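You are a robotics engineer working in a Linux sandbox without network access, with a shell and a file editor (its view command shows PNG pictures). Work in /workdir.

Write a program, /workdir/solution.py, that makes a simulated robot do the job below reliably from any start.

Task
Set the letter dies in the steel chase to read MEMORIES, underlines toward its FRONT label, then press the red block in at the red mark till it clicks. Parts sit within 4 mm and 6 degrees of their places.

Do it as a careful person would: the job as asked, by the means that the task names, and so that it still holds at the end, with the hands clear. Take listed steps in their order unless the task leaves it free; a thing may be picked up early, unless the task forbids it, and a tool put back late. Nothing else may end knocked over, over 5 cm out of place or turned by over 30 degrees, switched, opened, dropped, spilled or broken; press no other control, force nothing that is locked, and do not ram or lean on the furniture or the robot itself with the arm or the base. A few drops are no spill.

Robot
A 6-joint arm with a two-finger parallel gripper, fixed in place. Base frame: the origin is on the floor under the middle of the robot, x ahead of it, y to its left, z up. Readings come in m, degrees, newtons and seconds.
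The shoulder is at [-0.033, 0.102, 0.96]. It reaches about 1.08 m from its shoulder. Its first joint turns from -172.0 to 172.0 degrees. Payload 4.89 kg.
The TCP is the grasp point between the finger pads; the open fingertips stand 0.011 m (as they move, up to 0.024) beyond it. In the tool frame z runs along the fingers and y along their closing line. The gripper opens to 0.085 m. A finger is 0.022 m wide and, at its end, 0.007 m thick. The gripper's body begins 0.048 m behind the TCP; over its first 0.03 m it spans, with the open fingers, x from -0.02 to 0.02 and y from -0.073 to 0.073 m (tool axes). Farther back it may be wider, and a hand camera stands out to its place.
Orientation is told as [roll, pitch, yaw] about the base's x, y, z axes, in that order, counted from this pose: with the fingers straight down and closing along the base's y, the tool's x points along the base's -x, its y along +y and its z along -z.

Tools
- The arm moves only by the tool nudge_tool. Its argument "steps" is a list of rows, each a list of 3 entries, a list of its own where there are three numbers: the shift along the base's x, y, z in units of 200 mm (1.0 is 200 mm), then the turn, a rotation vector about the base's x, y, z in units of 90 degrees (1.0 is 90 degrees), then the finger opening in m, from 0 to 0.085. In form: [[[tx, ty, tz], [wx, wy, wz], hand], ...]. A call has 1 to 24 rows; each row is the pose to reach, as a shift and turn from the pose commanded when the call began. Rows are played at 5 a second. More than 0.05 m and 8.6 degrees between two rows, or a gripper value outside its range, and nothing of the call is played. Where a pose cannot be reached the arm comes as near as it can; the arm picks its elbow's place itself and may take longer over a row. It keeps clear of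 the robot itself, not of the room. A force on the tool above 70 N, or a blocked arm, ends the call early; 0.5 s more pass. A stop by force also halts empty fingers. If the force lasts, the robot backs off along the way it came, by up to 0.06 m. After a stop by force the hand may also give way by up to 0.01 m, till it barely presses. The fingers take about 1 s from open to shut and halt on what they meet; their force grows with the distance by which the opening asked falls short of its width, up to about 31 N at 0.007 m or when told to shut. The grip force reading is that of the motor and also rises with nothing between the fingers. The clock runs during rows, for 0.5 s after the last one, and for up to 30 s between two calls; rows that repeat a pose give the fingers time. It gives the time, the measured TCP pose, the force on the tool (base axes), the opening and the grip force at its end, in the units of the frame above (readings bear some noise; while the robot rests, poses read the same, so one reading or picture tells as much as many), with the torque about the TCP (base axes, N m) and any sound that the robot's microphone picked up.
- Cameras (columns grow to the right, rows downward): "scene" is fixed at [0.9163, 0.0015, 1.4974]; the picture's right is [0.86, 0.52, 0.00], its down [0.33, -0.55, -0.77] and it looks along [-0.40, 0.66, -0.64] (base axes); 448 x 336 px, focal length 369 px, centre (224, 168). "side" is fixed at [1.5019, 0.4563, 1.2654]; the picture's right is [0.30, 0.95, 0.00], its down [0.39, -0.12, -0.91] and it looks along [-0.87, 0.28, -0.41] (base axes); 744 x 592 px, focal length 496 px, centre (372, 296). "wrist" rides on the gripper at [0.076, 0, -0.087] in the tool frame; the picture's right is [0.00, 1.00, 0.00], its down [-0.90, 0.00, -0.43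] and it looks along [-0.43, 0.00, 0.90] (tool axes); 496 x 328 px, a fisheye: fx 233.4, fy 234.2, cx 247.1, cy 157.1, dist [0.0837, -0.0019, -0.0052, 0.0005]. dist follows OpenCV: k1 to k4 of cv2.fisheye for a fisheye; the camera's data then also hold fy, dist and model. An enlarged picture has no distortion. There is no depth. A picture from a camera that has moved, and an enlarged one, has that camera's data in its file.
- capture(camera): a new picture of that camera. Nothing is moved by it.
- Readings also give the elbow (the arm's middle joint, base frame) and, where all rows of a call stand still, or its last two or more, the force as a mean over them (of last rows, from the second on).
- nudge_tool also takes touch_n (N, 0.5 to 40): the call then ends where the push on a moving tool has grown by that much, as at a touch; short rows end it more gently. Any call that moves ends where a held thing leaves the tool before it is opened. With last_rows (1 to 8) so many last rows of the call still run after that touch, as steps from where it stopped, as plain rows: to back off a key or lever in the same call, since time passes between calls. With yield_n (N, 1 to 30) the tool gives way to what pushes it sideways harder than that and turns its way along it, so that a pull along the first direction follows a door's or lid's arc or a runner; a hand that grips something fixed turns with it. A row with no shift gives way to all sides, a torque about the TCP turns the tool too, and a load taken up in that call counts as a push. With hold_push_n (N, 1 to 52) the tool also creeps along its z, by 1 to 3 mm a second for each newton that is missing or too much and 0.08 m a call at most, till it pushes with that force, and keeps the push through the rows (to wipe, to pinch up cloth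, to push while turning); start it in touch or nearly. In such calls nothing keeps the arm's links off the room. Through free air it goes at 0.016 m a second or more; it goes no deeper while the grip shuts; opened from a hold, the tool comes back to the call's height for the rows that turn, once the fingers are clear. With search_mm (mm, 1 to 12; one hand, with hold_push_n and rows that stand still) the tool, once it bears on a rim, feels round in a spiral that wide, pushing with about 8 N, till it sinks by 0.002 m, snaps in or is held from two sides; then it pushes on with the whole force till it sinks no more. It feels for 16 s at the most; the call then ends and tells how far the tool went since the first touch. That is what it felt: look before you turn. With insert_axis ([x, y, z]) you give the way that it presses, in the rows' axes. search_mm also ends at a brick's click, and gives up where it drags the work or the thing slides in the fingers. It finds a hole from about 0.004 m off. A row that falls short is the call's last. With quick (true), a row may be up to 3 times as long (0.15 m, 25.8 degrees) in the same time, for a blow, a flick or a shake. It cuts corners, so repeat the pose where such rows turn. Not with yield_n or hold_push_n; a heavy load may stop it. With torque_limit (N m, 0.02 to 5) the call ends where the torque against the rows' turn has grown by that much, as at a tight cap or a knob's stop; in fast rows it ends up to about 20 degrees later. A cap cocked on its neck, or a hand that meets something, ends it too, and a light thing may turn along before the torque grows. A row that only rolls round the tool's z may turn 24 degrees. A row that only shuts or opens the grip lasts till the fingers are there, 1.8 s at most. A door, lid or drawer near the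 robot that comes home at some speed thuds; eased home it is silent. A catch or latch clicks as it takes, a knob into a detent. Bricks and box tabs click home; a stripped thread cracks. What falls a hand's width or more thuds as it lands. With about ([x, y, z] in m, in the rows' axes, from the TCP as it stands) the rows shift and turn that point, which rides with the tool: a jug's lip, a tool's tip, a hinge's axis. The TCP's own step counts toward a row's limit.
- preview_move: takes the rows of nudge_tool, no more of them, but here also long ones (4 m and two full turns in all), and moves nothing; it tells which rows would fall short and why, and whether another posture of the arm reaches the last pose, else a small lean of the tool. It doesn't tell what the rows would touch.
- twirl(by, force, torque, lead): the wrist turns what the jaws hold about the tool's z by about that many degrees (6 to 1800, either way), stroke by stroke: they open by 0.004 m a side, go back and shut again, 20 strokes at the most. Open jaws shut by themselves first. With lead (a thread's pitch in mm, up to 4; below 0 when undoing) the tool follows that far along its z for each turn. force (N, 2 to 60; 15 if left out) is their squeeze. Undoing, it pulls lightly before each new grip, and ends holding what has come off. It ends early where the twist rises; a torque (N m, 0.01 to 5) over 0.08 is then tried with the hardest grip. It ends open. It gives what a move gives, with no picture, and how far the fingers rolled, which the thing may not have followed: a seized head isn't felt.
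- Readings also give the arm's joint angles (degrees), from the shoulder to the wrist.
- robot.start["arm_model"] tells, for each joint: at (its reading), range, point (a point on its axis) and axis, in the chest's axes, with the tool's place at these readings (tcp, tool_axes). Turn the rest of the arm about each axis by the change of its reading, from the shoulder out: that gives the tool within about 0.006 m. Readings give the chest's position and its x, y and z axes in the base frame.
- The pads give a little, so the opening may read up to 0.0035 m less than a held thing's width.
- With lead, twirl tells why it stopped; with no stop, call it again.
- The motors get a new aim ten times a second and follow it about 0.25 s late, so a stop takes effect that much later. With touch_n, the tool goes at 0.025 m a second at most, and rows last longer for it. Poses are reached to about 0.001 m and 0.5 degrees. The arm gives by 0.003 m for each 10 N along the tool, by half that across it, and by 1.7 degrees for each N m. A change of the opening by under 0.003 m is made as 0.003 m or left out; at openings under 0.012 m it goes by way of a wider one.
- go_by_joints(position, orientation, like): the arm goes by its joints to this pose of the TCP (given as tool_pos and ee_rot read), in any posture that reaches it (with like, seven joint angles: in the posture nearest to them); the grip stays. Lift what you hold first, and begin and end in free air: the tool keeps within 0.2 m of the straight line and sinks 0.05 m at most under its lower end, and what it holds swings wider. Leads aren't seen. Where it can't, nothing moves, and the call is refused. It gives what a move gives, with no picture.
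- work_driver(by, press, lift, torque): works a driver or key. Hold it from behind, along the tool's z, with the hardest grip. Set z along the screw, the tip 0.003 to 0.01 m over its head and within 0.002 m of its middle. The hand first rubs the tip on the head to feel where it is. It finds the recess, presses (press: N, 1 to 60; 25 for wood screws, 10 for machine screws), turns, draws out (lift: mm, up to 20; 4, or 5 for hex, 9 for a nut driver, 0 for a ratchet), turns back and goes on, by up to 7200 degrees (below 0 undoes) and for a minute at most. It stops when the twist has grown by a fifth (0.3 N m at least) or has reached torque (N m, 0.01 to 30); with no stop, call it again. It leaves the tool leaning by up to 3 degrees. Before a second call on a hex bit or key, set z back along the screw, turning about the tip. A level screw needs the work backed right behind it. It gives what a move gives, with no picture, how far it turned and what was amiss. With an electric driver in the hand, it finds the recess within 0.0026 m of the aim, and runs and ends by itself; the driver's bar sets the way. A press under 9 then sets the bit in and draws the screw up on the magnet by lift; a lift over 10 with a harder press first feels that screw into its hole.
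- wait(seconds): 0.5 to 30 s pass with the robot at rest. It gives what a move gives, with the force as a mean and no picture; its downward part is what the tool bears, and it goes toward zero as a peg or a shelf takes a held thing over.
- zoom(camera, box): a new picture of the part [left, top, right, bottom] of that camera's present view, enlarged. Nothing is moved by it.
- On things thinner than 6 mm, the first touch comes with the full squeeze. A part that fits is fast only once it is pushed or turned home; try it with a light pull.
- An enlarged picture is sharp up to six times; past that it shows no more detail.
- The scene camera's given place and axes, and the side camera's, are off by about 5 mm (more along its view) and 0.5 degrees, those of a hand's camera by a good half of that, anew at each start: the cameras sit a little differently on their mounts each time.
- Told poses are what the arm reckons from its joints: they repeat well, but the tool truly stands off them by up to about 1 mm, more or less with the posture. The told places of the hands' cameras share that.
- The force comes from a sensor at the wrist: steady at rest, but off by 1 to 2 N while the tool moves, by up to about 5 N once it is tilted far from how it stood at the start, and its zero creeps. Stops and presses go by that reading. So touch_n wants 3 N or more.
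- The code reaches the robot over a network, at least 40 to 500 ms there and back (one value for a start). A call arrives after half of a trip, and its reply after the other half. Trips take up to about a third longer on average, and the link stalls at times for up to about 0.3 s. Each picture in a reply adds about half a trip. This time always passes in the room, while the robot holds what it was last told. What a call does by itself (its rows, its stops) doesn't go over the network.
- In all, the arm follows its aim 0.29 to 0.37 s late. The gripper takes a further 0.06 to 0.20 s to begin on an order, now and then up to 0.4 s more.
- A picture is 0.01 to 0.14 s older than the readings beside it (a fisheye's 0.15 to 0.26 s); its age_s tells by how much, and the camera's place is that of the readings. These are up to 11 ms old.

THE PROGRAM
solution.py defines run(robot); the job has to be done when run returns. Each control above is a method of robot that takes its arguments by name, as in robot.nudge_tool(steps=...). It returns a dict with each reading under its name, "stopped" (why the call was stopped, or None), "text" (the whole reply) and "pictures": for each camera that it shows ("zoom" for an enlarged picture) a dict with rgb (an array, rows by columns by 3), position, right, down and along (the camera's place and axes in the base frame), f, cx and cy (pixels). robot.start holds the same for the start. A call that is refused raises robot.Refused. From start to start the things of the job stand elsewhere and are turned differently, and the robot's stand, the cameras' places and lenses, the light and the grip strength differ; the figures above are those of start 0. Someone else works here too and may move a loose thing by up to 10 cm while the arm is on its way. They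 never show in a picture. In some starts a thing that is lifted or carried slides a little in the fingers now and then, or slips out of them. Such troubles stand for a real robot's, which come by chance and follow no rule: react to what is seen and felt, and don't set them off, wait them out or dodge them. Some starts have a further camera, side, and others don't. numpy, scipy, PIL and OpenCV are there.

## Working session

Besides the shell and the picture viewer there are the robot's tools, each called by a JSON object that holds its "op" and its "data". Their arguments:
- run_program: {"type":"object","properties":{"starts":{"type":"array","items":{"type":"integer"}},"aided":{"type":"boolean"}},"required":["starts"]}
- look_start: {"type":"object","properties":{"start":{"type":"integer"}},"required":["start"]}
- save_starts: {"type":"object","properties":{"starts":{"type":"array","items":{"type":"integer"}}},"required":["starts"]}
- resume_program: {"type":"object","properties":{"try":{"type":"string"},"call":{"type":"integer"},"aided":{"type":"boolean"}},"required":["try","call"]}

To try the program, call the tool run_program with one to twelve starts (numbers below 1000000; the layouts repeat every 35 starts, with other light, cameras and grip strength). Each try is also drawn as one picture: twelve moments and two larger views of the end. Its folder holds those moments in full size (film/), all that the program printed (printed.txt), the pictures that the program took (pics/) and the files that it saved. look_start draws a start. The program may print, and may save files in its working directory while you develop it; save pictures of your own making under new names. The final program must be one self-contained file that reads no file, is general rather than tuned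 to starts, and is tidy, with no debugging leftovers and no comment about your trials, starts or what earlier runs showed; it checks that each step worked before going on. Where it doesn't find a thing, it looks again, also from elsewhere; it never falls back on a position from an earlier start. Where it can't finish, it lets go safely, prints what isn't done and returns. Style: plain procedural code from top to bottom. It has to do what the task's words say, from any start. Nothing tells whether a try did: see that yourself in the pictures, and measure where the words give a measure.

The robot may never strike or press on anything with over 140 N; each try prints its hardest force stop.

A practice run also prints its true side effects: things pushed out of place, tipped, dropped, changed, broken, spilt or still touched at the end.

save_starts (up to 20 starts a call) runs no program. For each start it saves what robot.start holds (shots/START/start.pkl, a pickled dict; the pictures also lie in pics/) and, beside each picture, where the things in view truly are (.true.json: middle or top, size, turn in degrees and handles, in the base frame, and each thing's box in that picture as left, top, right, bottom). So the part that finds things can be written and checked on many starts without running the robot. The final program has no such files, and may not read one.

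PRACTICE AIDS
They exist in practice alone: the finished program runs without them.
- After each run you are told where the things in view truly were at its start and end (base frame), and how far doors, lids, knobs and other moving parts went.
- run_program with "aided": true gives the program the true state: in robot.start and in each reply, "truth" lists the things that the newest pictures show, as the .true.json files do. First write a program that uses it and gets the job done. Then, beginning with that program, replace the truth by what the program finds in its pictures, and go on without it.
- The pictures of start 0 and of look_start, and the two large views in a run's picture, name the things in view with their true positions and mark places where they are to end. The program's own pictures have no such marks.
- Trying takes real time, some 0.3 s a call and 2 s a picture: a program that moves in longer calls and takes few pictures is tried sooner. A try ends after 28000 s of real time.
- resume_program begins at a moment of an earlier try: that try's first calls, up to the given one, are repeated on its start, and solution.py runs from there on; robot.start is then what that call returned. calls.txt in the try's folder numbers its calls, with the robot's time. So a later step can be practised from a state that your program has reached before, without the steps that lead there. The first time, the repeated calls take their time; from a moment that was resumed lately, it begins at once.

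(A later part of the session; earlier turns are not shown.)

```bash
cd /workdir && sed -n 420,900p solution.py
```

```text
def fit_face(views, pose, letter, spread):
    """Fits a die by its printed face. Gives the pose and the least likeness in the views."""
    points = face_points(3)
    pattern = blurred(FACES[letter], 0.6).ravel()
    x, y, _ = face_points(1).reshape(-1, 3).T
    shadings = np.column_stack([pattern, pattern * x, pattern * y, np.ones_like(x), x, y])
    lighting, _ = np.linalg.qr(shadings)
    images = [blurred(view["rgb"][..., 1], 0.12 * pixels_per_mm(view, pose[:3, 3]))
              for view in views]

    def patches(values):
        world = apply(adjusted(pose, values), points)
        cells = [sample(image, project(view, world)).reshape(20, 3, 14, 3).mean(axis=(1, 3))
                 for view, image in zip(views, images)]
        return np.array([blurred(cell, 0.6).ravel() for cell in cells])

    def misfit(values):
        seen = patches(values)
        rest = seen - seen @ lighting @ lighting.T
        return (rest / (0.2 * seen.std(axis=1, keepdims=True) + 0.1)).ravel()

    values = solve(misfit, spread, rounds=7)
    return adjusted(pose, values), correlation(patches(values), pattern).min()


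def read_dies(view, middle, radius):
    """The dies that show their letters near a point, taken to have them at its height."""
    steps = np.arange(-radius, radius) + 0.5
    plane = middle + np.stack(np.broadcast_arrays(steps[None], -steps[:, None], 0.0), axis=-1)
    image = blurred(view["rgb"][..., 1], 0.55 * pixels_per_mm(view, middle))
    flat = np.pad(sample(image, project(view, plane)), radius // 2, mode="edge")
    centre = (len(flat) - 1) / 2
    hits = []
    for yaw in range(0, 360, 10):
        turn = cv2.getRotationMatrix2D((centre, centre), -yaw, 1)
        upright = cv2.warpAffine(flat, turn, flat.shape)
        variance = cv2.blur(upright ** 2, (14, 20)) - cv2.blur(upright, (14, 20)) ** 2
        for letter, face in FACES.items():
            scores = cv2.matchTemplate(upright, blurred(face, 0.7), cv2.TM_CCOEFF_NORMED)
            peaks = (scores > 0.65) & (scores == cv2.dilate(scores, None))
            for row, column in np.argwhere(peaks & (variance[10:-9, 7:-6] > 60)):
                offset = [column + 6.5 - centre, centre - row - 9.5, -FACE_Z]
                hits.append((scores[row, column], letter, frame(middle, yaw * Z) @ frame(offset)))
    hits.sort(key=lambda hit: -hit[0])
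    dies = []
    while hits:
        rivals = [norm((pose - hits[0][2])[:3, 3]) < 10 for _, _, pose in hits]
        readings = []
        for _, letter, pose in list(itertools.compress(hits, rivals))[:6]:
            pose, _ = fit_face([view], pose, letter, [2, 2, 0, 0, 0, 10])
            _, likeness = fit_face([view], pose, letter, [20, 20, 20, 1, 1, 5])
            readings.append(dict(kind=letter, pose=pose, likeness=likeness))
        dies.append(max(readings, key=lambda die: die["likeness"]))
        hits = [hit for hit, rival in zip(hits, rivals) if not rival]
    return [die for die in dies if die["likeness"] > 0.92]


def blobs_of(mask):
    """The patches of a mask, each as its own mask with its middle pixel."""
    mask = cv2.morphologyEx(np.uint8(mask), cv2.MORPH_OPEN, np.ones((3, 3), np.uint8))
    count, numbers, stats, middles = cv2.connectedComponentsWithStats(mask)
    return [(numbers == k, middles[k] + 0.5) for k in range(1, count) if stats[k, 4] > 80]


def colour_gain(views, kind, poses):
    """For each pose, the area where a part would cover its own colour less the rest of it."""
    cells = np.linspace(-0.8, 0.8, 5)
    cube = np.concatenate([np.roll(grid([-1, 1], cells, cells), axis, axis=1) for axis in range(3)])
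    printed = (cube[:, 2] == 1) & (kind != BLOCK)
    turns = poses[:, :3, :3].transpose(0, 2, 1)
    points = cube * PART_HALF @ turns + poses[:, None, :3, 3]
    facets = 0.16 * PART_HALF.prod() / PART_HALF * np.trunc(cube) @ turns
    gains = []
    for view in views:
        areas = np.maximum((facets * unit(view["pose"][:3, 3] - points)).sum(axis=2), 0)
        votes = sample(view["votes"], project(view, points))
        votes = np.where(printed, -0.5 * np.maximum(votes, 0), votes)
        gains.append((areas * votes * in_front(view, points)).sum(axis=1))
    return np.mean(gains, axis=0)


def search_solid(views, kind, chase, middle, half):
    """Poses, best first, that explain most of a kind's colour in a box of the chase's frame."""
    def rated(poses):
        places = np.clip(poses[:, :3, 3], middle - half, middle + half)
        on_top = (np.abs(places[:, :2]) < CHASE_HALF[:2]).all(axis=1)
        places[:, 2] = np.where(on_top, np.clip(places[:, 2], 15, 49), np.clip(places[:, 2], 7, 19))
        poses[:, :3, 3] = places
        return poses, colour_gain(views, kind, chase @ poses)

    def climbed(poses, steps):
        poses, gains = rated(poses)
        for step in steps:
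            shifts, turns = chance.normal(0, step, (2, len(poses), 3))
            tried, values = rated(poses @ frames(shifts, 6 * turns))
            poses[values > gains], gains = tried[values > gains], np.maximum(values, gains)
        return poses[np.argsort(-gains)], gains.max()

    chance = np.random.default_rng(0)
    shifts, turns = chance.uniform(-1, 1, (2, 5000, 3))
    poses, _ = climbed(frames(middle + half * shifts, 150 * turns), [])
    poses, _ = climbed(poses[:250], np.linspace(3, 1.5, 30))
    poses, _ = climbed(poses[:60], np.linspace(1.5, 0.5, 40))
    # The part's sides are so alike that any of them may have been taken for another.
    quarter_turns = frames(np.zeros((24, 3)), Rotation.create_group("O").as_rotvec(degrees=True))
    poses, gain = climbed(np.concatenate(poses[:3, None] @ quarter_turns), np.linspace(1, 0.3, 50))
    return chase @ poses, gain


def laid_flat(pose, table_z):
    """The pose of a part that rests on the table with the face that is nearest to it."""
    up = pose[:3, np.abs(pose[2, :3]).argmax()]
    up = up * np.sign(up[2])
    pose = turned(pose, pose[:3, 3], angle(up, Z) * unit(np.cross(up, Z)))
    pose[2, 3] = table_z + PART_HALF @ np.abs(pose[2, :3])
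    return pose


def fit_solid(views, kind, chase, pose):
    """Refines a part's rough pose by its edges. Gives the fit's merit and the pose."""
    flat, spread = laid_flat(pose, chase[2, 3]), np.array([2, 2, 2, 6, 6, 6])
    nearly_flat = norm(turn_between(pose, flat)) < 15 and abs((pose - flat)[2, 3]) < 4
    if nearly_flat or any(np.abs(inv(chase) @ pose)[:2, 3] > CHASE_HALF[:2] + 18):
        up = np.abs(flat[2, :3]).round()
        pose, spread = flat, spread * np.append(1 - up, up)
    pose, met = fit_edges(views, pose, kind, spread, (2, 1.2, 0.8))
    merits = []
    for view in views:
        votes = view["votes"] * silhouette(view, [apply(pose, part_corners(kind))])
        merits.append(votes.sum() / pixels_per_mm(view, pose[:3, 3]) ** 2
                      + 100 * (met + support(view, kind, pose)))
    return np.mean(merits) + colour_gain(views, kind, pose[None])[0], pose


# ---------------------------------------------------------------- the arm

def measure_arm(start):
    """The few measures of the arm that decide what it reaches."""
    model = start["arm_model"]
    points, axes = 1000 * np.array(model["point"]), np.array(model["axis"])
    links = np.diff(points[[1, 3, 4]], axis=0)
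    return dict(base=1000 * np.array(start["chest position"]) + points[0],
                offset=(points[6] - points[0]) @ axes[1],
                span=norm(np.cross(links, axes[1]), axis=1).sum(),
                link=abs((points[6] - points[5]) @ axes[5]),
                hand=(1000 * np.array(model["tcp"]) - points[5]) @ axes[6],
                twist=min(np.abs(model["range"][6])) - 4)


def wrist(arm, position, approach):
    """The end of the forearm and the way of the link that leads from it to the hand."""
    joint = position - arm["hand"] * approach
    out = joint - arm["base"]
    swing = np.radians(heading(out)) - np.arcsin(min(arm["offset"] / norm(out[:2]), 1))
    link = unit(np.cross(approach, [-np.sin(swing), np.cos(swing), 0]))
    return joint - arm["link"] * link, link


def twist_of(arm, tool):
    """The angle of the last joint at a pose of the tool."""
    _, link = wrist(arm, tool[:3, 3], tool[:3, 2])
    return heading([-link @ tool[:3, 0], link @ tool[:3, 1]])


def tool_by_twist(arm, position, approach, twist):
    _, link = wrist(arm, position, approach)
    tool = frame(position)
    tool[:3, :3] = np.column_stack([-link, np.cross(link, approach), approach])
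    return tool @ frame(turn=twist * Z)


def tool_by_yaw(position, yaw, tilt=0):
    """Fingers down, the camera looking toward yaw; a tilt above zero raises the camera."""
    return frame(position, yaw * Z) @ frame(turn=(180 + tilt) * Y)


def reaches(arm, tool, margin=REACH_MARGIN):
    forearm, _ = wrist(arm, tool[:3, 3], tool[:3, 2])
    return norm(forearm - arm["base"]) <= arm["span"] - margin


def within_reach(arm, tool, pivot, axis=None):
    """Leans the hand about a pivot toward the robot until the arm reaches it."""
    axis = unit(np.cross(pivot - arm["base"], Z)) if axis is None else axis
    for lean in range(50):
        if reaches(arm, turned(tool, pivot, lean * axis)):
            return turned(tool, pivot, lean * axis)
    raise RuntimeError("a place is out of reach")


def note(job, reply):
    turn = Rotation.from_euler("xyz", reply["ee_rot"], degrees=True).as_rotvec(degrees=True)
    job["tool"] = frame(1000 * np.array(reply["tool_pos"]), turn) @ frame(turn=180 * Y)
    job["width"] = 1000 * reply["width"]
    job["clicks"] += "click" in reply["text"] or "snap" in reply["text"]


def in_hand(job):
    return dict(job["held"], pose=job["tool"] @ job["held"]["pose"])


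def play(job, poses, **options):
    """Plays poses as rows. They count from the measured pose, which takes out its error."""
    rows = [[((pose - job["tool"])[:3, 3] / 200).tolist(),
             (turn_between(job["tool"], pose) / 90).tolist(), job["opening"] / 1000]
            for pose in poses]
    reply = job["robot"].nudge_tool(steps=rows, **options)
    note(job, reply)
    if job["held"] and job["width"] < 10:
        job["held"] = None
        raise RuntimeError("a part has slipped out of the fingers")
    return reply["stopped"]


def way_between(arm, start, goal, pace):
    """Poses from start to goal that keep the last joint within its range."""
    ends = np.array([[*pose[:3, 3], *pose[:3, 2], twist_of(arm, pose)] for pose in (start, goal)])
    ends[1, 6] = np.clip(ends[1, 6], -arm["twist"] - 2, arm["twist"] + 2)
    for count in itertools.count(int(norm((goal - start)[:3, 3]) / pace) + 1):
        way = [tool_by_twist(arm, state[:3], unit(state[3:6]), state[6])
               for state in np.linspace(*ends, count + 1)]
        if all(norm(turn_between(a, b)) < 8 for a, b in zip(way, way[1:])):
            return way[1:]


def move(job, *goals, pace=40, rest=0, touch=None):
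    """Moves through the goals. With touch (N), tells whether a touch ended the move."""
    way = []
    for start, goal in zip((job["tool"], *goals), goals):
        way += way_between(job["arm"], start, goal, pace)
    way += way[-1:] * rest
    options = dict(touch_n=touch) if touch else {}
    for first in range(0, len(way), 20):
        lead_in = way_between(job["arm"], job["tool"], way[first], 48)
        stopped = play(job, (lead_in + way[first + 1:first + 20])[:24], **options)
        if stopped and touch:
            return True
        if stopped:
            raise RuntimeError(f"a move was stopped ({stopped})")
    return False


def set_fingers(job, opening):
    job["opening"] = opening
    play(job, [job["tool"]])


def raised(job, tool):
    """The pose at travelling height above a pose."""
    tool = frame(max(job["chase"][2, 3] + TRAVEL_Z - tool[2, 3], 0) * Z) @ tool
    return within_reach(job["arm"], tool, apply(tool, FINGERTIP * Z))


def travel(job, goal, rest=1):
    """Goes up, across and down to a pose in free air."""
    over = [raised(job, pose) for pose in (job["tool"], goal)
            if pose[2, 3] < job["chase"][2, 3] + TRAVEL_Z - 2]
    move(job, *over, goal, rest=rest)
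    if norm((goal - job["tool"])[:3, 3]) > 4:
        move(job, goal, rest=rest)


def hand_boxes(opening):
    """The hand in the tool's frame as boxes, each by two corners; the camera comes last."""
    inner, tip = opening / 2, FINGERTIP - 13 * (opening / WIDE) ** 3
    finger = np.array([[[-11, inner, tip - 38], [11, inner + 7.5, tip]],
                       [[-8, inner + 7, tip - 40], [8, inner + 13.3, tip - 5.5]],
                       [[-18, inner + 2, -48], [18, inner + 36, tip - 36]]])
    body = np.array([[[-20, -73, -78], [20, 73, -48]], [[58, -20, -115], [100, 20, -75]]])
    return np.concatenate([finger, finger * [1, -1, 1], body])


def obstacles(job, part=None):
    """The table, the chase and all parts but the given one, as placed boxes."""
    fixed = np.array([[[-FAR, -FAR, -100], [FAR, FAR, 0]], CHASE_HALF * [[-1, -1, 0], [1, 1, 2]]])
    boxes = [placed(job["chase"], fixed)]
    for other in job["parts"]:
        box = PART_BOX if other["kind"] in FACES else 15 * np.sign(PART_BOX)
        if other is not part:
            boxes.append(placed(other["pose"], box[None]))
    return np.concatenate(boxes)


def clearance(boxes, tool, opening):
    return least_gap(boxes, placed(tool, hand_boxes(opening)))


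# ---------------------------------------------------------------- looking

def zoom(job, camera, pixel, half):
    size = np.array(job["robot"].start["pictures"][camera]["rgb"].shape[1::-1])
    half = int(np.clip(half, 36, size.min() // 2))
    u, v = (int(value) for value in np.clip(pixel, half, size - half))
    reply = job["robot"].zoom(camera=camera, box=[u - half, v - half, u + half, v + half])
    view = make_view(reply["pictures"]["zoom"], job["mount"] if camera == "wrist" else frame())
    if camera == "wrist":
        hand = [apply(job["tool"], grid(*box.T)) for box in hand_boxes(job["width"])[:-1]]
        view["hidden"] += silhouette(view, hand + solids_of([in_hand(job)] if job["held"] else []))
    return view


def look(job, target, radius):
    """An enlarged picture of a place, taken from where the hand is."""
    lens = dict(job["lens"], pose=job["tool"] @ job["eye"] @ job["mount"])
    return zoom(job, "wrist", project(lens, target), radius * pixels_per_mm(lens, target))


def aim_camera(job, target, distance, yaw, tilt=0):
    """Points the wrist camera at a place, or as far out toward it as the arm gets."""
    arm = job["arm"]
    out = (target - arm["base"]) * [1, 1, 0]
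    target = target - unit(out) * max(norm(out) - arm["span"] - arm["hand"], 0)
    tool = tool_by_yaw(target, yaw, tilt) @ frame(-apply(job["eye"], distance * Z))
    if not job["held"]:
        job["opening"] = WIDE
    travel(job, within_reach(arm, tool, target))


def bench(job):
    """The chase's frame, turned half round if need be so that y leads away from the robot."""
    chase = job["chase"]
    return chase @ frame(turn=180 * Z * (chase[:3, 1] @ (chase[:3, 3] - job["arm"]["base"]) < 0))


def over_chase(job, point, margin=0):
    return all(np.abs(apply(inv(job["chase"]), point)[:2]) < CHASE_HALF[:2] + margin)


def on_chase(job):
    return [part for part in job["parts"] if over_chase(job, part["pose"][:3, 3])]


def off_chase(job):
    return [part for part in job["parts"] if not over_chase(job, part["pose"][:3, 3])]


def chase_in(view, height, leeway):
    """The chase's pose if a view shows it on a table of about this height, or else None."""
    score, pose = spot_chase(view, height, leeway)
    if score < 0.7:
        return None
    mark, fits = apply(pose, MARK_MIDDLE), []
    for stretch, yaw in itertools.product(np.linspace(-0.24, 0.24, 17), (0, 2.5, -2.5)):
        guess = frame(stretch * (mark - view["pose"][:3, 3])) @ turned(pose, mark, yaw * Z)
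        if abs(guess[2, 3] - height) < leeway + 5:
            fits.append(fit_edges([view], guess, None, [20, 20, 20, 0, 0, 3], (3, 3, 2, 1.5)))
    pose, met = max(fits, key=lambda fit: fit[1])
    return pose if met > 0.62 else None


def scan_for_chase(job, camera):
    """Goes through a camera's view in enlarged tiles, from the middle outward."""
    picture = job["robot"].start["pictures"][camera]
    middle, half = np.array(picture["rgb"].shape[1::-1]) / 2, max(picture["f"] / 4, 80)
    spans = [np.linspace(half - size, size - half, 2 * int(size / half - 0.2) + 1)
             for size in middle]
    for offset in sorted(itertools.product(*spans), key=lambda at: np.hypot(at[0], at[1] - 10)):
        pose = chase_in(zoom(job, camera, middle + offset, half), job["home"][2] - 330, 230)
        if pose is not None and norm(pose[:3, 3] - job["arm"]["base"]) < 1.4 * job["arm"]["span"]:
            yield pose


def chase_sightings(job):
    """Where the fixed cameras see the chase, and then the wrist camera from several sides."""
    for camera in ("scene", "side"):
        if camera in job["robot"].start["pictures"]:
            yield from scan_for_chase(job, camera)
    for turn in (0, 50, -50, 100, -100):
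        yaw = heading(job["home"] - job["arm"]["base"]) + turn
        move(job, tool_by_yaw(job["home"], yaw, -20), rest=1)
        yield from scan_for_chase(job, "wrist")


def find_chase(job):
    """Finds the chase, then measures it and the wrist camera's mounting from all round."""
    for job["chase"] in chase_sightings(job):
        # The hand keeps its height until its own camera has borne the sighting out.
        aloft = 1.2 * (job["home"][2] - job["chase"][2, 3]) + 30
        views, poses = [], []
        for turn, tilt, distance in ((0, -10, aloft), (75, 0, 220), (20, -22, 200),
                                     (-40, 8, 220), (-100, 0, 220)):
            middle = apply(job["chase"], LABEL_Z * Z)
            aim_camera(job, middle, distance, heading(bench(job)[:3, 1]) + turn, tilt)
            view = look(job, middle, 110 if views else 150)
            pose = chase_in(view, job["chase"][2, 3], 15 if views else 60)
            if pose is not None:
                job["chase"] = pose
                views.append(view)
                poses.append(pose)
            elif not views:
                break
        if len(views) >= 4:
            mount, chase, met = fit_mount(views, poses)
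            if met > 0.7:
                job["mount"], job["chase"] = mount, chase
                return
    raise RuntimeError("the chase is not to be found")


def track_chase(job, view):
    """Brings the chase's pose up to date; tells whether it is seen where it was."""
    view = dict(view, hidden=view["hidden"] + silhouette(view, solids_of(job["parts"])))
    pose, met = fit_edges([view], job["chase"], None, [0.3, 0.3, 0, 0, 0, 0.1], (2, 1))
    if met > 0.45:
        job["chase"] = pose
    return met > 0.45


def view_chase(job, turn, tilt):
    """A close view of the whole chase, which is sought from farther off if it has moved."""
    for distance in (215, 330, 215):
        middle, yaw = apply(job["chase"], LABEL_Z * Z), heading(bench(job)[:3, 1]) + turn
        ahead = 55 if job["held"] else 20
        aim_camera(job, apply(frame(middle, yaw * Z), ahead * X), distance, yaw, tilt)
        view = look(job, middle, distance - 105)
        if not track_chase(job, view):
            pose = chase_in(view, job["chase"][2, 3], 10)
            if pose is not None:
                job["parts"] = off_chase(job)
                job["chase"] = frame((job["chase"] - pose)[2, 3] * Z) @ pose
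        elif distance < 300:
            return view
    raise RuntimeError("the chase is no longer where it was")


def free_colour(job, view, kind):
    """A kind's colour in a view, without the red mark and the dies that were read."""
    if kind == BLOCK:
        known = [apply(job["chase"], rectangle(*np.add(RED_MARK, [-1, 1, -1, 1]), LABEL_Z))]
    else:
        known = solids_of([die for die in job["parts"] if die["kind"] in FACES])
    view = dict(view, hidden=view["hidden"] + silhouette(view, known))
    return view, colour_mask(view, kind) & (view["hidden"] == 0)


def with_votes(job, view, kind):
    """A view with the depth of what is known, and each pixel's vote for or against a kind."""
    boxes = [(job["chase"], box) for box in chase_boxes()]
    boxes += [(die["pose"], PART_BOX) for die in job["parts"] if die["kind"] in FACES]
    masked, colour = free_colour(job, view, kind)
    glaring = (view["rgb"][..., 0] > 240) & ~colour
    votes = np.float32((2.0 * colour - 1) * ((masked["hidden"] == 0) & ~glaring))
    return dict(view, depth=np.min([box_depth(view, *box) for box in boxes], axis=0),
                votes=blurred(votes, pixels_per_mm(view, job["chase"][:3, 3])))


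def apart(first, second):
    return norm((first["pose"] - second["pose"])[:2, 3])


def enter(job, part):
    """Puts a part on the list in place of whatever loose part was known there."""
    job["parts"] = [other for other in job["parts"] if "seat" in other
                    or apart(other, part) > (12 if other["kind"] in FACES else 20)] + [part]


def forget(job, part):
    job["parts"] = [other for other in job["parts"] if other is not part]


def doubt(job, part):
    """How often a part was looked for in vain at this one's place."""
    return sum(apart(missed, part) < 25 for missed in job["misses"])


def rough_parts(job, view):
    """The rough places on the table of the block and of dies that show no letter."""
    fringe = np.pad(view["hidden"][3:-3, 3:-3], 3, constant_values=1)
    fringe = cv2.dilate(fringe, np.ones((9, 9))) > 0
    parts = []
    for kind in (BLOCK, UNREAD):
        for blob, pixel in blobs_of(free_colour(job, view, kind)[1]):
            middle = at_height(view, pixel, job["chase"][2, 3] + 11)
            sight = apply(inv(view["pose"]), middle)
            area = blob.sum() * sight[2] ** 3 / norm(sight) / view["f"] ** 2
            x, y, _ = apply(inv(bench(job)), middle)
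            if 200 < area < 1200 and abs(x) < 400 and -380 < y < 200 and not (blob & fringe).any():
                parts.append(dict(kind=kind, pose=frame(middle)))
    dies = [die for die in job["parts"] if die["kind"] in FACES]
    return [part for part in parts if all(apart(part, die) > 13 for die in dies)]
```

```bash
cd /workdir && sed -n 900,1463p solution.py
```

```text
    return [part for part in parts if all(apart(part, die) > 13 for die in dies)]


def list_parts(job, target, radius):
    """Enters the parts that are seen on the table round a point."""
    view = look(job, target, 0.8 * radius)
    view["hidden"] += silhouette(view, solids_of(on_chase(job)))
    middle = np.append(target[:2], job["chase"][2, 3] + PART_HALF[2] + FACE_Z)
    for die in read_dies(view, middle, radius):
        if not over_chase(job, die["pose"][:3, 3], 5):
            enter(job, die)
    for part in rough_parts(job, view):
        if not over_chase(job, part["pose"][:3, 3]):
            enter(job, part)


def dies_in_row(job):
    """The dies in the slot, from its start, as far as they spell the word."""
    seated = sorted((part for part in job["parts"] if "seat" in part), key=lambda die: die["seat"])
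    row = []
    for die, letter in zip(seated, WORD):
        if die["kind"] != letter:
            break
        row.append(die)
    return row


def read_chase(job, view):
    """Enters the dies that show their letters on the chase; those in the slot get a seat."""
    for die in read_dies(view, apply(job["chase"], (FLOOR_Z + PART_HALF[2] + FACE_Z) * Z), 100):
        local = inv(job["chase"]) @ die["pose"]
        if all(np.abs(local[:2, 3]) < [SLOT_END - 6, 1.3]) and angle(local[:3, 0], X) < 5:
            die["seat"] = local[0, 3]
        if over_chase(job, die["pose"][:3, 3]) and seat_is_free(job, die):
            enter(job, die)


def seat_is_free(job, die):
    return all(apart(die, other) > 12 for other in job["parts"] if "seat" in other)


def find_strays(job, views):
    """The block, and a die that shows no letter, if they are seen on the chase or by it."""
    strays = []
    for kind in (BLOCK, UNREAD):
        poses, gain = search_solid([with_votes(job, view, kind) for view in views], kind,
                                   job["chase"], 28 * Z, CHASE_HALF + 18)
        stray = dict(kind=kind, pose=poses[0])
        if gain > LEAST_GAIN and doubt(job, stray) < 2:
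            strays.append(stray)
    return strays


def check_row(job, thorough=False):
    """Enters what is in and on the chase; from three sides if that isn't just the known row."""
    before, views = on_chase(job), []
    for turn, tilt in ((0, 0), (60, -10), (-60, -10)):
        views.append(view_chase(job, turn, tilt))
        if len(views) == 1:
            job["parts"] = off_chase(job)
        read_chase(job, views[-1])
        if len(dies_in_row(job)) == len(on_chase(job)) >= len(before) and not thorough:
            return
    # A die that is no longer read keeps its seat only if a stray part lies on top of it.
    unseen = [die for die in before if "seat" in die and seat_is_free(job, die)]
    job["parts"] += unseen
    strays = find_strays(job, views)
    gone = [die for die in unseen
            if not any(apart(stray, die) < 24 and (stray["pose"] - die["pose"])[2, 3] > 11
                       for stray in strays)]
    for die in gone:
        forget(job, die)
    for stray in find_strays(job, views) if gone else strays:
        enter(job, stray)


def survey(job):
    """Looks at the chase, then over the table from place after place until all parts are found."""
    check_row(job, thorough=True)
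    job["parts"] = [part for part in job["parts"] if over_chase(job, part["pose"][:3, 3], 15)]
    for x, y, turn in ((0, -50, 0), (-190, -40, 90), (190, -40, -90), (0, 90, 0),
                       (0, -200, 0), (120, -120, -45), (-120, -120, 45)):
        yaw = heading(bench(job)[:3, 1]) + turn
        station = frame(apply(bench(job), [x, y, 0]), yaw * Z)
        for aside in (0, 230, -230):
            kinds = [part["kind"] for part in job["parts"]
                     if part["kind"] in FACES or not doubt(job, part)]
            if BLOCK in kinds and len(kinds) - kinds.count(BLOCK) >= len(WORD):
                return
            if not aside:
                aim_camera(job, station[:3, 3], 320, yaw)
            list_parts(job, apply(station, [-65, aside, 0]), 170)


def inspect_solid(job, kind, middle):
    """Measures a part that may lie any way up, from several sides; None if it isn't there."""
    stations = [(110, -5, 0), (45, -10, 0), (0, 0, 72), (-45, -10, 0), (-110, -5, 0)]
    chase, views = job["chase"], []
    for turn, tilt, ahead in stations if over_chase(job, middle, 25) else stations[1:-1]:
        yaw = heading(middle - job["arm"]["base"]) + turn
        aim_camera(job, apply(frame(middle, yaw * Z), ahead * X), 190, yaw, tilt)
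        views.append(with_votes(job, look(job, middle, 48), kind))
    leeway = np.array([20, 20, 30])
    poses, gain = search_solid(views, kind, chase, apply(inv(chase), middle), leeway)
    if gain < LEAST_GAIN:
        return None
    _, pose = max((fit_solid(views, kind, chase, pose) for pose in poses), key=lambda fit: fit[0])
    return dict(kind=kind, pose=pose)


def inspect(job, part, yaw):
    """Measures a part from close by, by its letter or else by its shape."""
    middle = part["pose"][:3, 3]
    forget(job, part)
    if part["kind"] != BLOCK and not over_chase(job, middle, 5):
        aim_camera(job, middle, 195, yaw)
        list_parts(job, middle, 86)
        for die in job["parts"]:
            leeway = 25 if die["kind"] == part["kind"] else 13
            if die["kind"] in FACES and apart(die, part) < leeway:
                return die
    found = inspect_solid(job, BLOCK if part["kind"] == BLOCK else UNREAD, middle)
    if not found:
        job["misses"].append(part)
        raise RuntimeError(f"the {part['kind']} is no longer where it was")
    enter(job, found)
    return found


def measure_held(job):
    """Measures how the held part sits in the fingers, and gives the view."""
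    kind, tool = job["held"]["kind"], job["tool"]
    expected = tool @ job["held"]["pose"]
    view = look(job, expected[:3, 3], 42)
    bare = dict(view, hidden=0 * view["hidden"])
    closing = np.abs(job["held"]["pose"][1, :3]).round()
    # One picture shows depth poorly, so a part counts as slid only where that fits much better.
    pose, _ = fit_edges([bare], expected, kind, [0.3, 0.3, 0, 0, 0, 0], (1.2, 0.7))
    askew = abs((pose - expected)[:3, 3] @ tool[:3, 0])
    fits = [(support(bare, kind, pose) + 0.3 - 0.22 * askew, pose)]
    for drop, pitch in itertools.product(range(-4, 13, 2), range(-24, 25, 8)):
        pose = frame(-drop * Z) @ expected @ frame(turn=pitch * closing)
        for turning in (0, 6):
            pose, _ = fit_edges([bare], pose, kind, [0.05, 0.05, 3, *turning * closing], (1.5, 0.7))
            turn = norm(turn_between(pose, expected))
            fits.append((support(bare, kind, pose) - 0.07 * np.sqrt(turn), pose))
    job["held"]["pose"] = inv(tool) @ max(fits, key=lambda fit: fit[0])[1]
    return view


# ---------------------------------------------------------------- choosing grips

def strain(job, tool):
    """How awkward a pose of the tool is; infinite where it can't or shouldn't be taken."""
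    arm, lean = job["arm"], angle(tool[:3, 2], -Z)
    if lean > 62 or tool[2, 0] < -0.53 or not reaches(arm, tool, REACH_MARGIN + 2):
        return np.inf
    forearm, _ = wrist(arm, tool[:3, 3], tool[:3, 2])
    if abs(twist_of(arm, tool)) > arm["twist"] or forearm[2] < job["chase"][2, 3] + 85:
        return np.inf
    # The camera and the wrist stay over the clear ground in front of the chase if they can.
    outliers = apply(inv(bench(job)) @ tool, [job["eye"][:3, 3], -arm["hand"] * Z])
    astray = np.maximum(np.abs(outliers[:, 0]) - 190, 0) + np.maximum(outliers[:, 1] - [90, 0], 0)
    return lean + 0.4 * astray.sum() + 0.03 * abs(twist_of(arm, tool))


def centred_grips(job, part):
    """Poses of the tool in a part's frame with their costs: on its faces, or else on its edges."""
    grips = []
    for closing, pitch in itertools.product((Y, -Y, X, -X, Z, -Z), range(0, 360, 5)):
        approach = apply(frame(turn=pitch * closing), np.roll(closing, 1))
        grip = frame(-FINGERTIP * approach)
        grip[:3, :3] = np.column_stack([np.cross(closing, approach), closing, approach])
        grips.append((10 * (closing[1] == 0), grip))
    middle = part["pose"][:3, 3]
    for yaw, lean in itertools.product(range(0, 360, 10), (0, 6, 12, 15, 18, 21, 30, 40, 52)):
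        tool = turned(tool_by_yaw(middle + FINGERTIP * Z, yaw), middle, lean * bench(job)[:3, 0])
        grip = inv(part["pose"]) @ tool
        skew, slant, _ = np.sort(np.abs(grip[:3, 1]))
        grips.append((EDGE_GRIP_COST + 400 * skew + 100 * slant, grip))
    failed = [inv(part["pose"]) @ tool for tool in job["failed_grips"]
              if norm(apply(tool, FINGERTIP * Z) - middle) < 18]
    return [(cost + 1.2 * strain(job, part["pose"] @ grip)
             + 200 * sum(abs(grip[:3, 1] @ other[:3, 1]) > 0.98 for other in failed), grip)
            for cost, grip in grips]


def bite(grip):
    """The share that the pads cover of what they close on; the worse side counts most."""
    points = (np.indices((11, 11, 11)).reshape(3, -1).T / 5 - 1) * PART_HALF
    x, y, z = apply(inv(grip), points).T
    covered = (np.abs(x) < 11.2) & (z < FINGERTIP - 1.5)
    shares = [covered[side * y > (side * y).max() - 1].mean() for side in (1, -1)]
    return 0.8 * min(shares) + 0.2 * max(shares)


def free_grips(boxes, pose, centred, offsets):
    """The shifts of a centred grip that leave the hand room to take a part at this pose."""
    width = 2 * PART_HALF @ np.abs(centred[:3, 1])
    for back, offset in itertools.product((0.5, 2.5, 4.5, 6.5, 8.5, -2.5), offsets):
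        grip = frame(offset) @ centred @ frame(-back * Z)
        share = bite(grip)
        if share > 0.05 and clearance(boxes, pose @ grip, width) > 1:
            cost = 0.5 * abs(back) + 0.2 * norm(offset)
            cost += np.interp(share, (0.1, 0.15, 0.3), (EDGE_GRIP_COST, 25, 0))
            for extra, margin, penalty in ((12, HAND_MARGIN, 0), (6, HAND_MARGIN, 3), (5, 1, 100)):
                if clearance(boxes, pose @ grip, width + extra) > margin:
                    yield dict(cost=cost + penalty, grip=grip, width=width, opening=width + extra)
                    break


def may_end(job, boxes, goal, plan):
    """Whether the hand has room at a goal, and in the slot to slide the part up to the row."""
    tool = goal @ plan["grip"]
    if over_chase(job, goal[:3, 3]) and plan["width"] > 19:
        neighbour = placed(frame(-2 * PART_HALF[0] * job["chase"][:3, 0]) @ goal, PART_BOX[None])
        if clearance(neighbour, tool, plan["width"] - 4) < 1.2:
            return False
    return clearance(boxes, tool, plan["width"]) > HAND_MARGIN and reaches(job["arm"], tool)


def choose_grip(job, part, goals, limit=np.inf):
    """The easiest way, if any costs less than the limit, to bring a part to one of the goals."""
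    boxes, best = obstacles(job, part), None
    for taking, centred in sorted(centred_grips(job, part), key=lambda option: option[0]):
        if taking >= limit:
            break
        ends = [(taking + cost + strain(job, goal @ centred), goal) for cost, goal in goals]
        ends = sorted((end for end in ends if end[0] < limit), key=lambda end: end[0])
        offsets = np.outer((0, 4.5, -4.5, 8, -8), centred[:3, 0])
        for plan in free_grips(boxes, part["pose"], centred, offsets) if ends else []:
            for cost, goal in ends:
                if cost + plan["cost"] < limit and may_end(job, boxes, goal, plan):
                    limit, best = cost + plan["cost"], dict(plan, goal=goal)
    return best


def packed(index):
    """Where a die stands along the slot when the row is pushed together."""
    return -SLOT_END + PART_HALF[0] * (2 * index + 1)


def slot_goals(job, kind):
    """Poses in which the next part may go into the slot, leaning if the reach asks for it."""
    row = dies_in_row(job)
    first = row[-1]["seat"] + 2 * PART_HALF[0] if row else packed(0)
    last = SLOT_END - PART_HALF[0]
    if kind == BLOCK:
        places = grid([(last - first) / 2], [0, 180], range(0, 21, 1))
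    else:
        places = grid(np.minimum((2.2, 6, 13, 16), last - first - 1), [0], [0, 1.5])
    goals = []
    for gap, yaw, lean in places:
        pose = job["chase"] @ frame([first + gap, 0, FLOOR_Z + PART_HALF[2] + lean / 3], yaw * Z)
        mouth = apply(job["chase"], [first + gap, 0, RIM_Z])
        goals.append((2 * gap + 12 * lean, turned(pose, mouth, lean * bench(job)[:3, 0])))
    return goals


def table_goals(job, part):
    """Poses on free table for a part: upright if it can be, or else a step toward that."""
    spots = apply(bench(job), grid(range(-120, 121, 20), range(-200, -79, 20), [0]))
    others = [other["pose"][:3, 3] for other in job["parts"] if other is not part]

    def merit(spot):
        room = min([norm((spot - other)[:2]) for other in others] + [75])
        inside = cv2.pointPolygonTest(job["ground"], spot[:2].tolist(), True)
        stretch = max(norm((spot - job["arm"]["base"])[:2]) - job["arm"]["span"], 0)
        return room + 3 * min(inside, 15) - 0.4 * stretch - 0.1 * norm(spot - job["chase"][:3, 3])

    spot, head_up = max(spots, key=merit), part["pose"][2, 2]
    if head_up > 0.7:
        rests = [(0, 0 * X)]
    elif head_up > -0.7:
        rests = [(0, 0 * X), (190, 90 * X), (190, -90 * X), (190, 90 * Y), (190, -90 * Y)]
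    else:
        rests = [(0, 90 * X), (0, -90 * X), (0, 90 * Y), (0, -90 * Y), (190, 180 * X)]
    goals = []
    for (cost, roll), yaw in itertools.product(rests, range(0, 360, 15)):
        pose = frame(turn=yaw * Z) @ frame(turn=roll)
        pose[:3, 3] = spot + Z * (PART_HALF @ np.abs(pose[2, :3]))
        # The next grip is easiest with the head, or else the underline, toward the robot.
        facing = pose[:3, 2] @ bench(job)[:3, 1]
        facing -= abs(pose[2, 2]) * pose[:3, 1] @ job["chase"][:3, 1]
        goals.append((cost + 15 * facing, pose))
    unturned = part["pose"].copy()
    unturned[:3, 3] = spot + Z * (PART_HALF @ np.abs(unturned[2, :3]))
    return goals + [(300, unturned)]


# ---------------------------------------------------------------- handling

def pick(job, part, plan):
    tool = part["pose"] @ plan["grip"]
    up = unit(Z - tool[2, 1] * tool[:3, 1])
    above = frame(28 * up) @ tool
    job["opening"] = plan["opening"]
    travel(job, within_reach(job["arm"], above, apply(above, FINGERTIP * Z)), rest=2)
    touched = move(job, frame(16 * up) @ tool, tool, pace=5, touch=5)
    if touched and (job["tool"] - tool)[2, 3] > 2:
        job["failed_grips"].append(tool)
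        raise RuntimeError(f"the fingers met something beside the {part['kind']}")
    set_fingers(job, 0)
    on_faces = np.abs(plan["grip"][:3, 1]).max() > 0.9999
    if job["width"] < 14 or on_faces and abs(job["width"] - plan["width"]) > 2:
        job["failed_grips"].append(tool)
        set_fingers(job, plan["opening"])
        raise RuntimeError(f"the fingers missed the {part['kind']}")
    pose = inv(job["tool"]) @ part["pose"]
    pose[:3, :3], pose[1, 3] = plan["grip"][:3, :3].T, 0
    job["held"], job["clicks"] = dict(kind=part["kind"], pose=pose), 0
    forget(job, part)


def carrying(job, pose):
    """The pose of the tool that gives the held part a pose."""
    return pose @ inv(job["held"]["pose"])


def hover(job, goal, height):
    pose = frame(height * Z) @ goal
    return within_reach(job["arm"], carrying(job, pose), pose[:3, 3], bench(job)[:3, 0])


def tip_upright(job):
    """Stands up a part that went into the slot leaning, with the finger that it leans toward."""
    back = job["tool"] @ frame(-7 * Z)
    tips = grid([0], [-job["width"] / 2, job["width"] / 2], [FINGERTIP])
    way = -SLOT_SIDE - apply(inv(bench(job)) @ back, tips)[:, 1].min()
    move(job, back, frame(way * bench(job)[:3, 1]) @ back, pace=2, rest=2, touch=6)


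def release(job):
    part, job["held"] = in_hand(job), None
    set_fingers(job, job["width"] + 5)
    if over_chase(job, part["pose"][:3, 3]) and angle(part["pose"][:3, 2], Z) > 5:
        tip_upright(job)
    move(job, job["tool"] @ frame(-14 * Z), pace=7)
    move(job, raised(job, job["tool"]))
    enter(job, part)


def set_down(job, goal):
    """Stands the held part on the table."""
    travel(job, hover(job, goal, 30))
    planned = job["held"]["pose"]
    measure_held(job)
    tool = carrying(job, goal)
    if clearance(obstacles(job), tool, job["width"]) < 1 or tool[2, 2] > -0.35:
        job["held"]["pose"] = planned
    move(job, hover(job, goal, 12), hover(job, goal, -8), pace=2.5, touch=5)
    release(job)


def insert(job, goal):
    """Lowers the held part into the slot by sight and touch, and slides a die up to the row."""
    kind = job["held"]["kind"]
    travel(job, hover(job, goal, 42))
    for aside in (0, 0, 0.6, -0.6, 1.2, -1.2):
        view = measure_held(job)
        in_chase = inv(job["chase"]) @ goal
        if not track_chase(job, view):
            raise RuntimeError("the chase is no longer where it was")
        goal = job["chase"] @ in_chase
        tool = carrying(job, goal @ frame(aside * Y))
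        if clearance(obstacles(job), tool, job["width"]) < 0.5 or not reaches(job["arm"], tool, 1):
            raise RuntimeError(f"the {kind} has shifted too far in the fingers")
        up = goal[:3, 2]
        if not move(job, hover(job, goal, 31), frame(13 * up) @ tool, pace=5, touch=5):
            move(job, frame(11.5 * up) @ tool, frame(-7 * up) @ tool, pace=2, touch=9)
        foot = apply(inv(job["chase"]) @ in_hand(job)["pose"], -PART_HALF * Z)
        if foot[2] > RIM_Z + 10:
            raise RuntimeError(f"the {kind} met something above the slot")
        if foot[2] < RIM_Z - 3.5:
            if kind != BLOCK and job["width"] > 19:
                start = frame(0.5 * Z) @ job["tool"]
                way = foot[0] - packed(len(dies_in_row(job))) + 3
                move(job, start, frame(-way * job["chase"][:3, 0]) @ start, pace=1.2, touch=5)
            release(job)
            return
        move(job, frame(13 * up) @ job["tool"], hover(job, goal, 42), pace=10, rest=1)
    raise RuntimeError(f"the {kind} doesn't go into the slot")


def fingertips_at(job, x, y, z):
    """The tool with its shut fingertips over the slot, their narrow sides facing along it.

    The hand leans toward the robot, so y and z place the fingertips' lowest edge.
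    """
    along, away = bench(job)[:3, :2].T
    edge = apply(job["chase"], [x, 0, z]) + y * away
    tool = tool_by_yaw(edge + 7.5 * away + FINGERTIP * Z, heading(along))
    return within_reach(job["arm"], turned(tool, edge, 4 * along), edge, along)


def close_up(job, row):
    """Pushes the last die of the row along the slot, as low as can be so that it doesn't tip."""
    behind = PART_HALF[0] + 11
    start, end = row[-1]["seat"] + behind + 3, packed(len(row) - 1) + behind - 3
    height = RIM_Z - 1.5 if start + 13 < SLOT_END else RIM_Z + 1
    job["opening"] = 0
    travel(job, fingertips_at(job, start, -6, 48), rest=3)
    tool = fingertips_at(job, start, -6, height)
    if move(job, tool, pace=5, touch=5) and (job["tool"] - tool)[2, 3] > 2:
        raise RuntimeError("the fingers met something behind the row")
    move(job, fingertips_at(job, end, -6, height), pace=1.5, touch=8)
    # The arm has given under the push, so the fingers go well back before they rise.
    move(job, frame(9 * job["chase"][:3, 0]) @ job["tool"], pace=3, rest=1)
    move(job, raised(job, job["tool"]), pace=12)


def press_block(job):
    """Presses on the block with the shut fingers, ever harder, until it clicks."""
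    x, y, top = MARK_MIDDLE[0] + 5, -2, FLOOR_Z + 2 * PART_HALF[2]
    job["opening"] = 0
    travel(job, fingertips_at(job, x, y, top + 18), rest=3)
    touched = move(job, fingertips_at(job, x, y, top - 6), pace=2, touch=6)
    for force in (15, 28, 40, 52):
        wedged = force > 15 and (job["tool"] - fingertips_at(job, x, y, top))[2, 3] > 4.5
        if touched and not wedged and not job["clicks"]:
            play(job, [job["tool"]] * 10, hold_push_n=force, insert_axis=[0, 0, -1])
    move(job, frame(40 * Z) @ job["tool"], pace=8)
    if not job["clicks"]:
        raise RuntimeError("the red block didn't click")


# ---------------------------------------------------------------- the job

def next_part(job, row, wanted):
    """What lies on the chase goes first, then the wanted part, then any fallen die."""
    loose = [part for part in job["parts"] if not any(part is die for die in row)]
    loose.sort(key=lambda part: (doubt(job, part), norm((part["pose"] - job["chase"])[:3, 3])))
    choice = ([part for part in loose if over_chase(job, part["pose"][:3, 3], 5)]
              or [part for part in loose if part["kind"] == wanted]
              or [part for part in loose if part["kind"] == UNREAD and wanted != BLOCK])
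    if not choice:
        raise RuntimeError(f"no {wanted} is in sight")
    return choice[0]


def at_mark(job, block):
    local = inv(job["chase"]) @ block["pose"]
    foot = apply(local, -PART_HALF * Z)
    return (norm(foot[:2] - [MARK_MIDDLE[0], 0]) < 4 and foot[2] < RIM_Z - 4
            and angle(local[:3, 2], Z) < 12 and abs(local[0, 0]) > 0.98)


def plan_for_slot(job, part):
    """Only a part that stands upright and is gripped by its faces goes into the slot."""
    upright = angle(part["pose"][:3, 2], Z) < 20
    return upright and choose_grip(job, part, slot_goals(job, part["kind"]), EDGE_GRIP_COST)


def plan_for_table(job, part):
    """The part, or else a die that is in the fingers' way to it, and how to put that aside."""
    for other in sorted(job["parts"], key=lambda other: apart(other, part)):
        if other is part or other["kind"] in FACES and apart(other, part) < 45:
            plan = choose_grip(job, other, table_goals(job, other))
            if plan:
                return other, plan
    raise RuntimeError(f"there is no way to grip the {part['kind']}")


def put_aside(job, part):
    part, plan = plan_for_table(job, part)
    pick(job, part, plan)
    set_down(job, plan["goal"])
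    if over_chase(job, part["pose"][:3, 3], 15):
        check_row(job)


def advance(job):
    """Does the next step of the job."""
    row = dies_in_row(job)
    wanted = WORD[len(row)] if len(row) < len(WORD) else BLOCK
    part = next_part(job, row, wanted)
    slack = row[-1]["seat"] - packed(len(row) - 1) if row else 0
    allowed = 2 if job["closed"] == len(row) else 1
    if slack > allowed and not over_chase(job, part["pose"][:3, 3], 5):
        close_up(job, row)
        job["closed"] = len(row)
        check_row(job)
        return
    plan = part["kind"] == wanted != BLOCK and plan_for_slot(job, part)
    sight = -(part["pose"] @ plan["grip"])[:3, 0] if plan else bench(job)[:3, 1]
    part = inspect(job, part, heading(sight))
    if part["kind"] in FACES and part["kind"] != wanted:
        return
    if not (part["kind"] == wanted == BLOCK and at_mark(job, part)):
        plan = part["kind"] == wanted and plan_for_slot(job, part)
        if not plan:
            put_aside(job, part)
            return
        pick(job, part, plan)
        insert(job, plan["goal"])
    if wanted == BLOCK:
        press_block(job)
    check_row(job)


def finished(job):
    return (job["clicks"] and len(dies_in_row(job)) == len(WORD)
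            and any(part["kind"] == BLOCK for part in on_chase(job)))


def stand_clear(job):
    """Puts down whatever is held and lifts the hand."""
    move(job, raised(job, job["tool"]), pace=15)
    if job["held"]:
        check_row(job)
        _, goal = min(table_goals(job, in_hand(job)),
                      key=lambda goal: goal[0] + strain(job, carrying(job, goal[1])))
        set_down(job, goal)


def let_go(job):
    """Lowers what is still held until it touches, and leaves it there."""
    drop = (in_hand(job)["pose"] - job["chase"])[2, 3]
    try:
        move(job, frame(-drop * Z) @ job["tool"], pace=2.5, touch=5)
        release(job)
    except (RuntimeError, job["robot"].Refused) as trouble:
        print(f"Opening the fingers here, as {trouble}.")
        job["held"] = None
        set_fingers(job, min(job["width"] + 10, WIDE))


def run(robot):
    job = dict(robot=robot, arm=measure_arm(robot.start), mount=frame(), opening=WIDE,
               chase=None, parts=[], misses=[], failed_grips=[], held=None, clicks=0, closed=0)
    note(job, robot.start)
    job["home"] = job["tool"][:3, 3]
    job["lens"] = make_view(robot.start["pictures"]["wrist"], frame())
    job["eye"] = inv(job["tool"]) @ job["lens"]["told"]
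    try:
        find_chase(job)
        survey(job)
    except (RuntimeError, robot.Refused) as trouble:
        print(f"Not done: no die is set, as {trouble}.")
        return
    # Between the parts and the chase there is sure to be table on which to put things down.
    places = [part["pose"][:3, 3] for part in job["parts"]]
    places += list(apply(job["chase"], grid((-1, 1), (-1, 1), [0]) * CHASE_HALF))
    job["ground"] = cv2.convexHull(np.float32(places)[:, :2].copy())

    troubles, upset = 0, False
    for _ in range(MOST_STEPS):
        try:
            if upset:
                stand_clear(job)
                if troubles >= MOST_TROUBLES:
                    break
                survey(job)
            upset = False
            if finished(job):
                print(f"Done: the chase reads {WORD} and the red block has clicked in.")
                return
            advance(job)
        except (RuntimeError, robot.Refused) as trouble:
            print(f"Looking again, as {trouble}.")
            troubles, upset = troubles + 1, True
    if job["held"]:
        let_go(job)
    print(f"Not done: {len(dies_in_row(job))} of {len(WORD)} dies are set, and they aren't locked.")
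```

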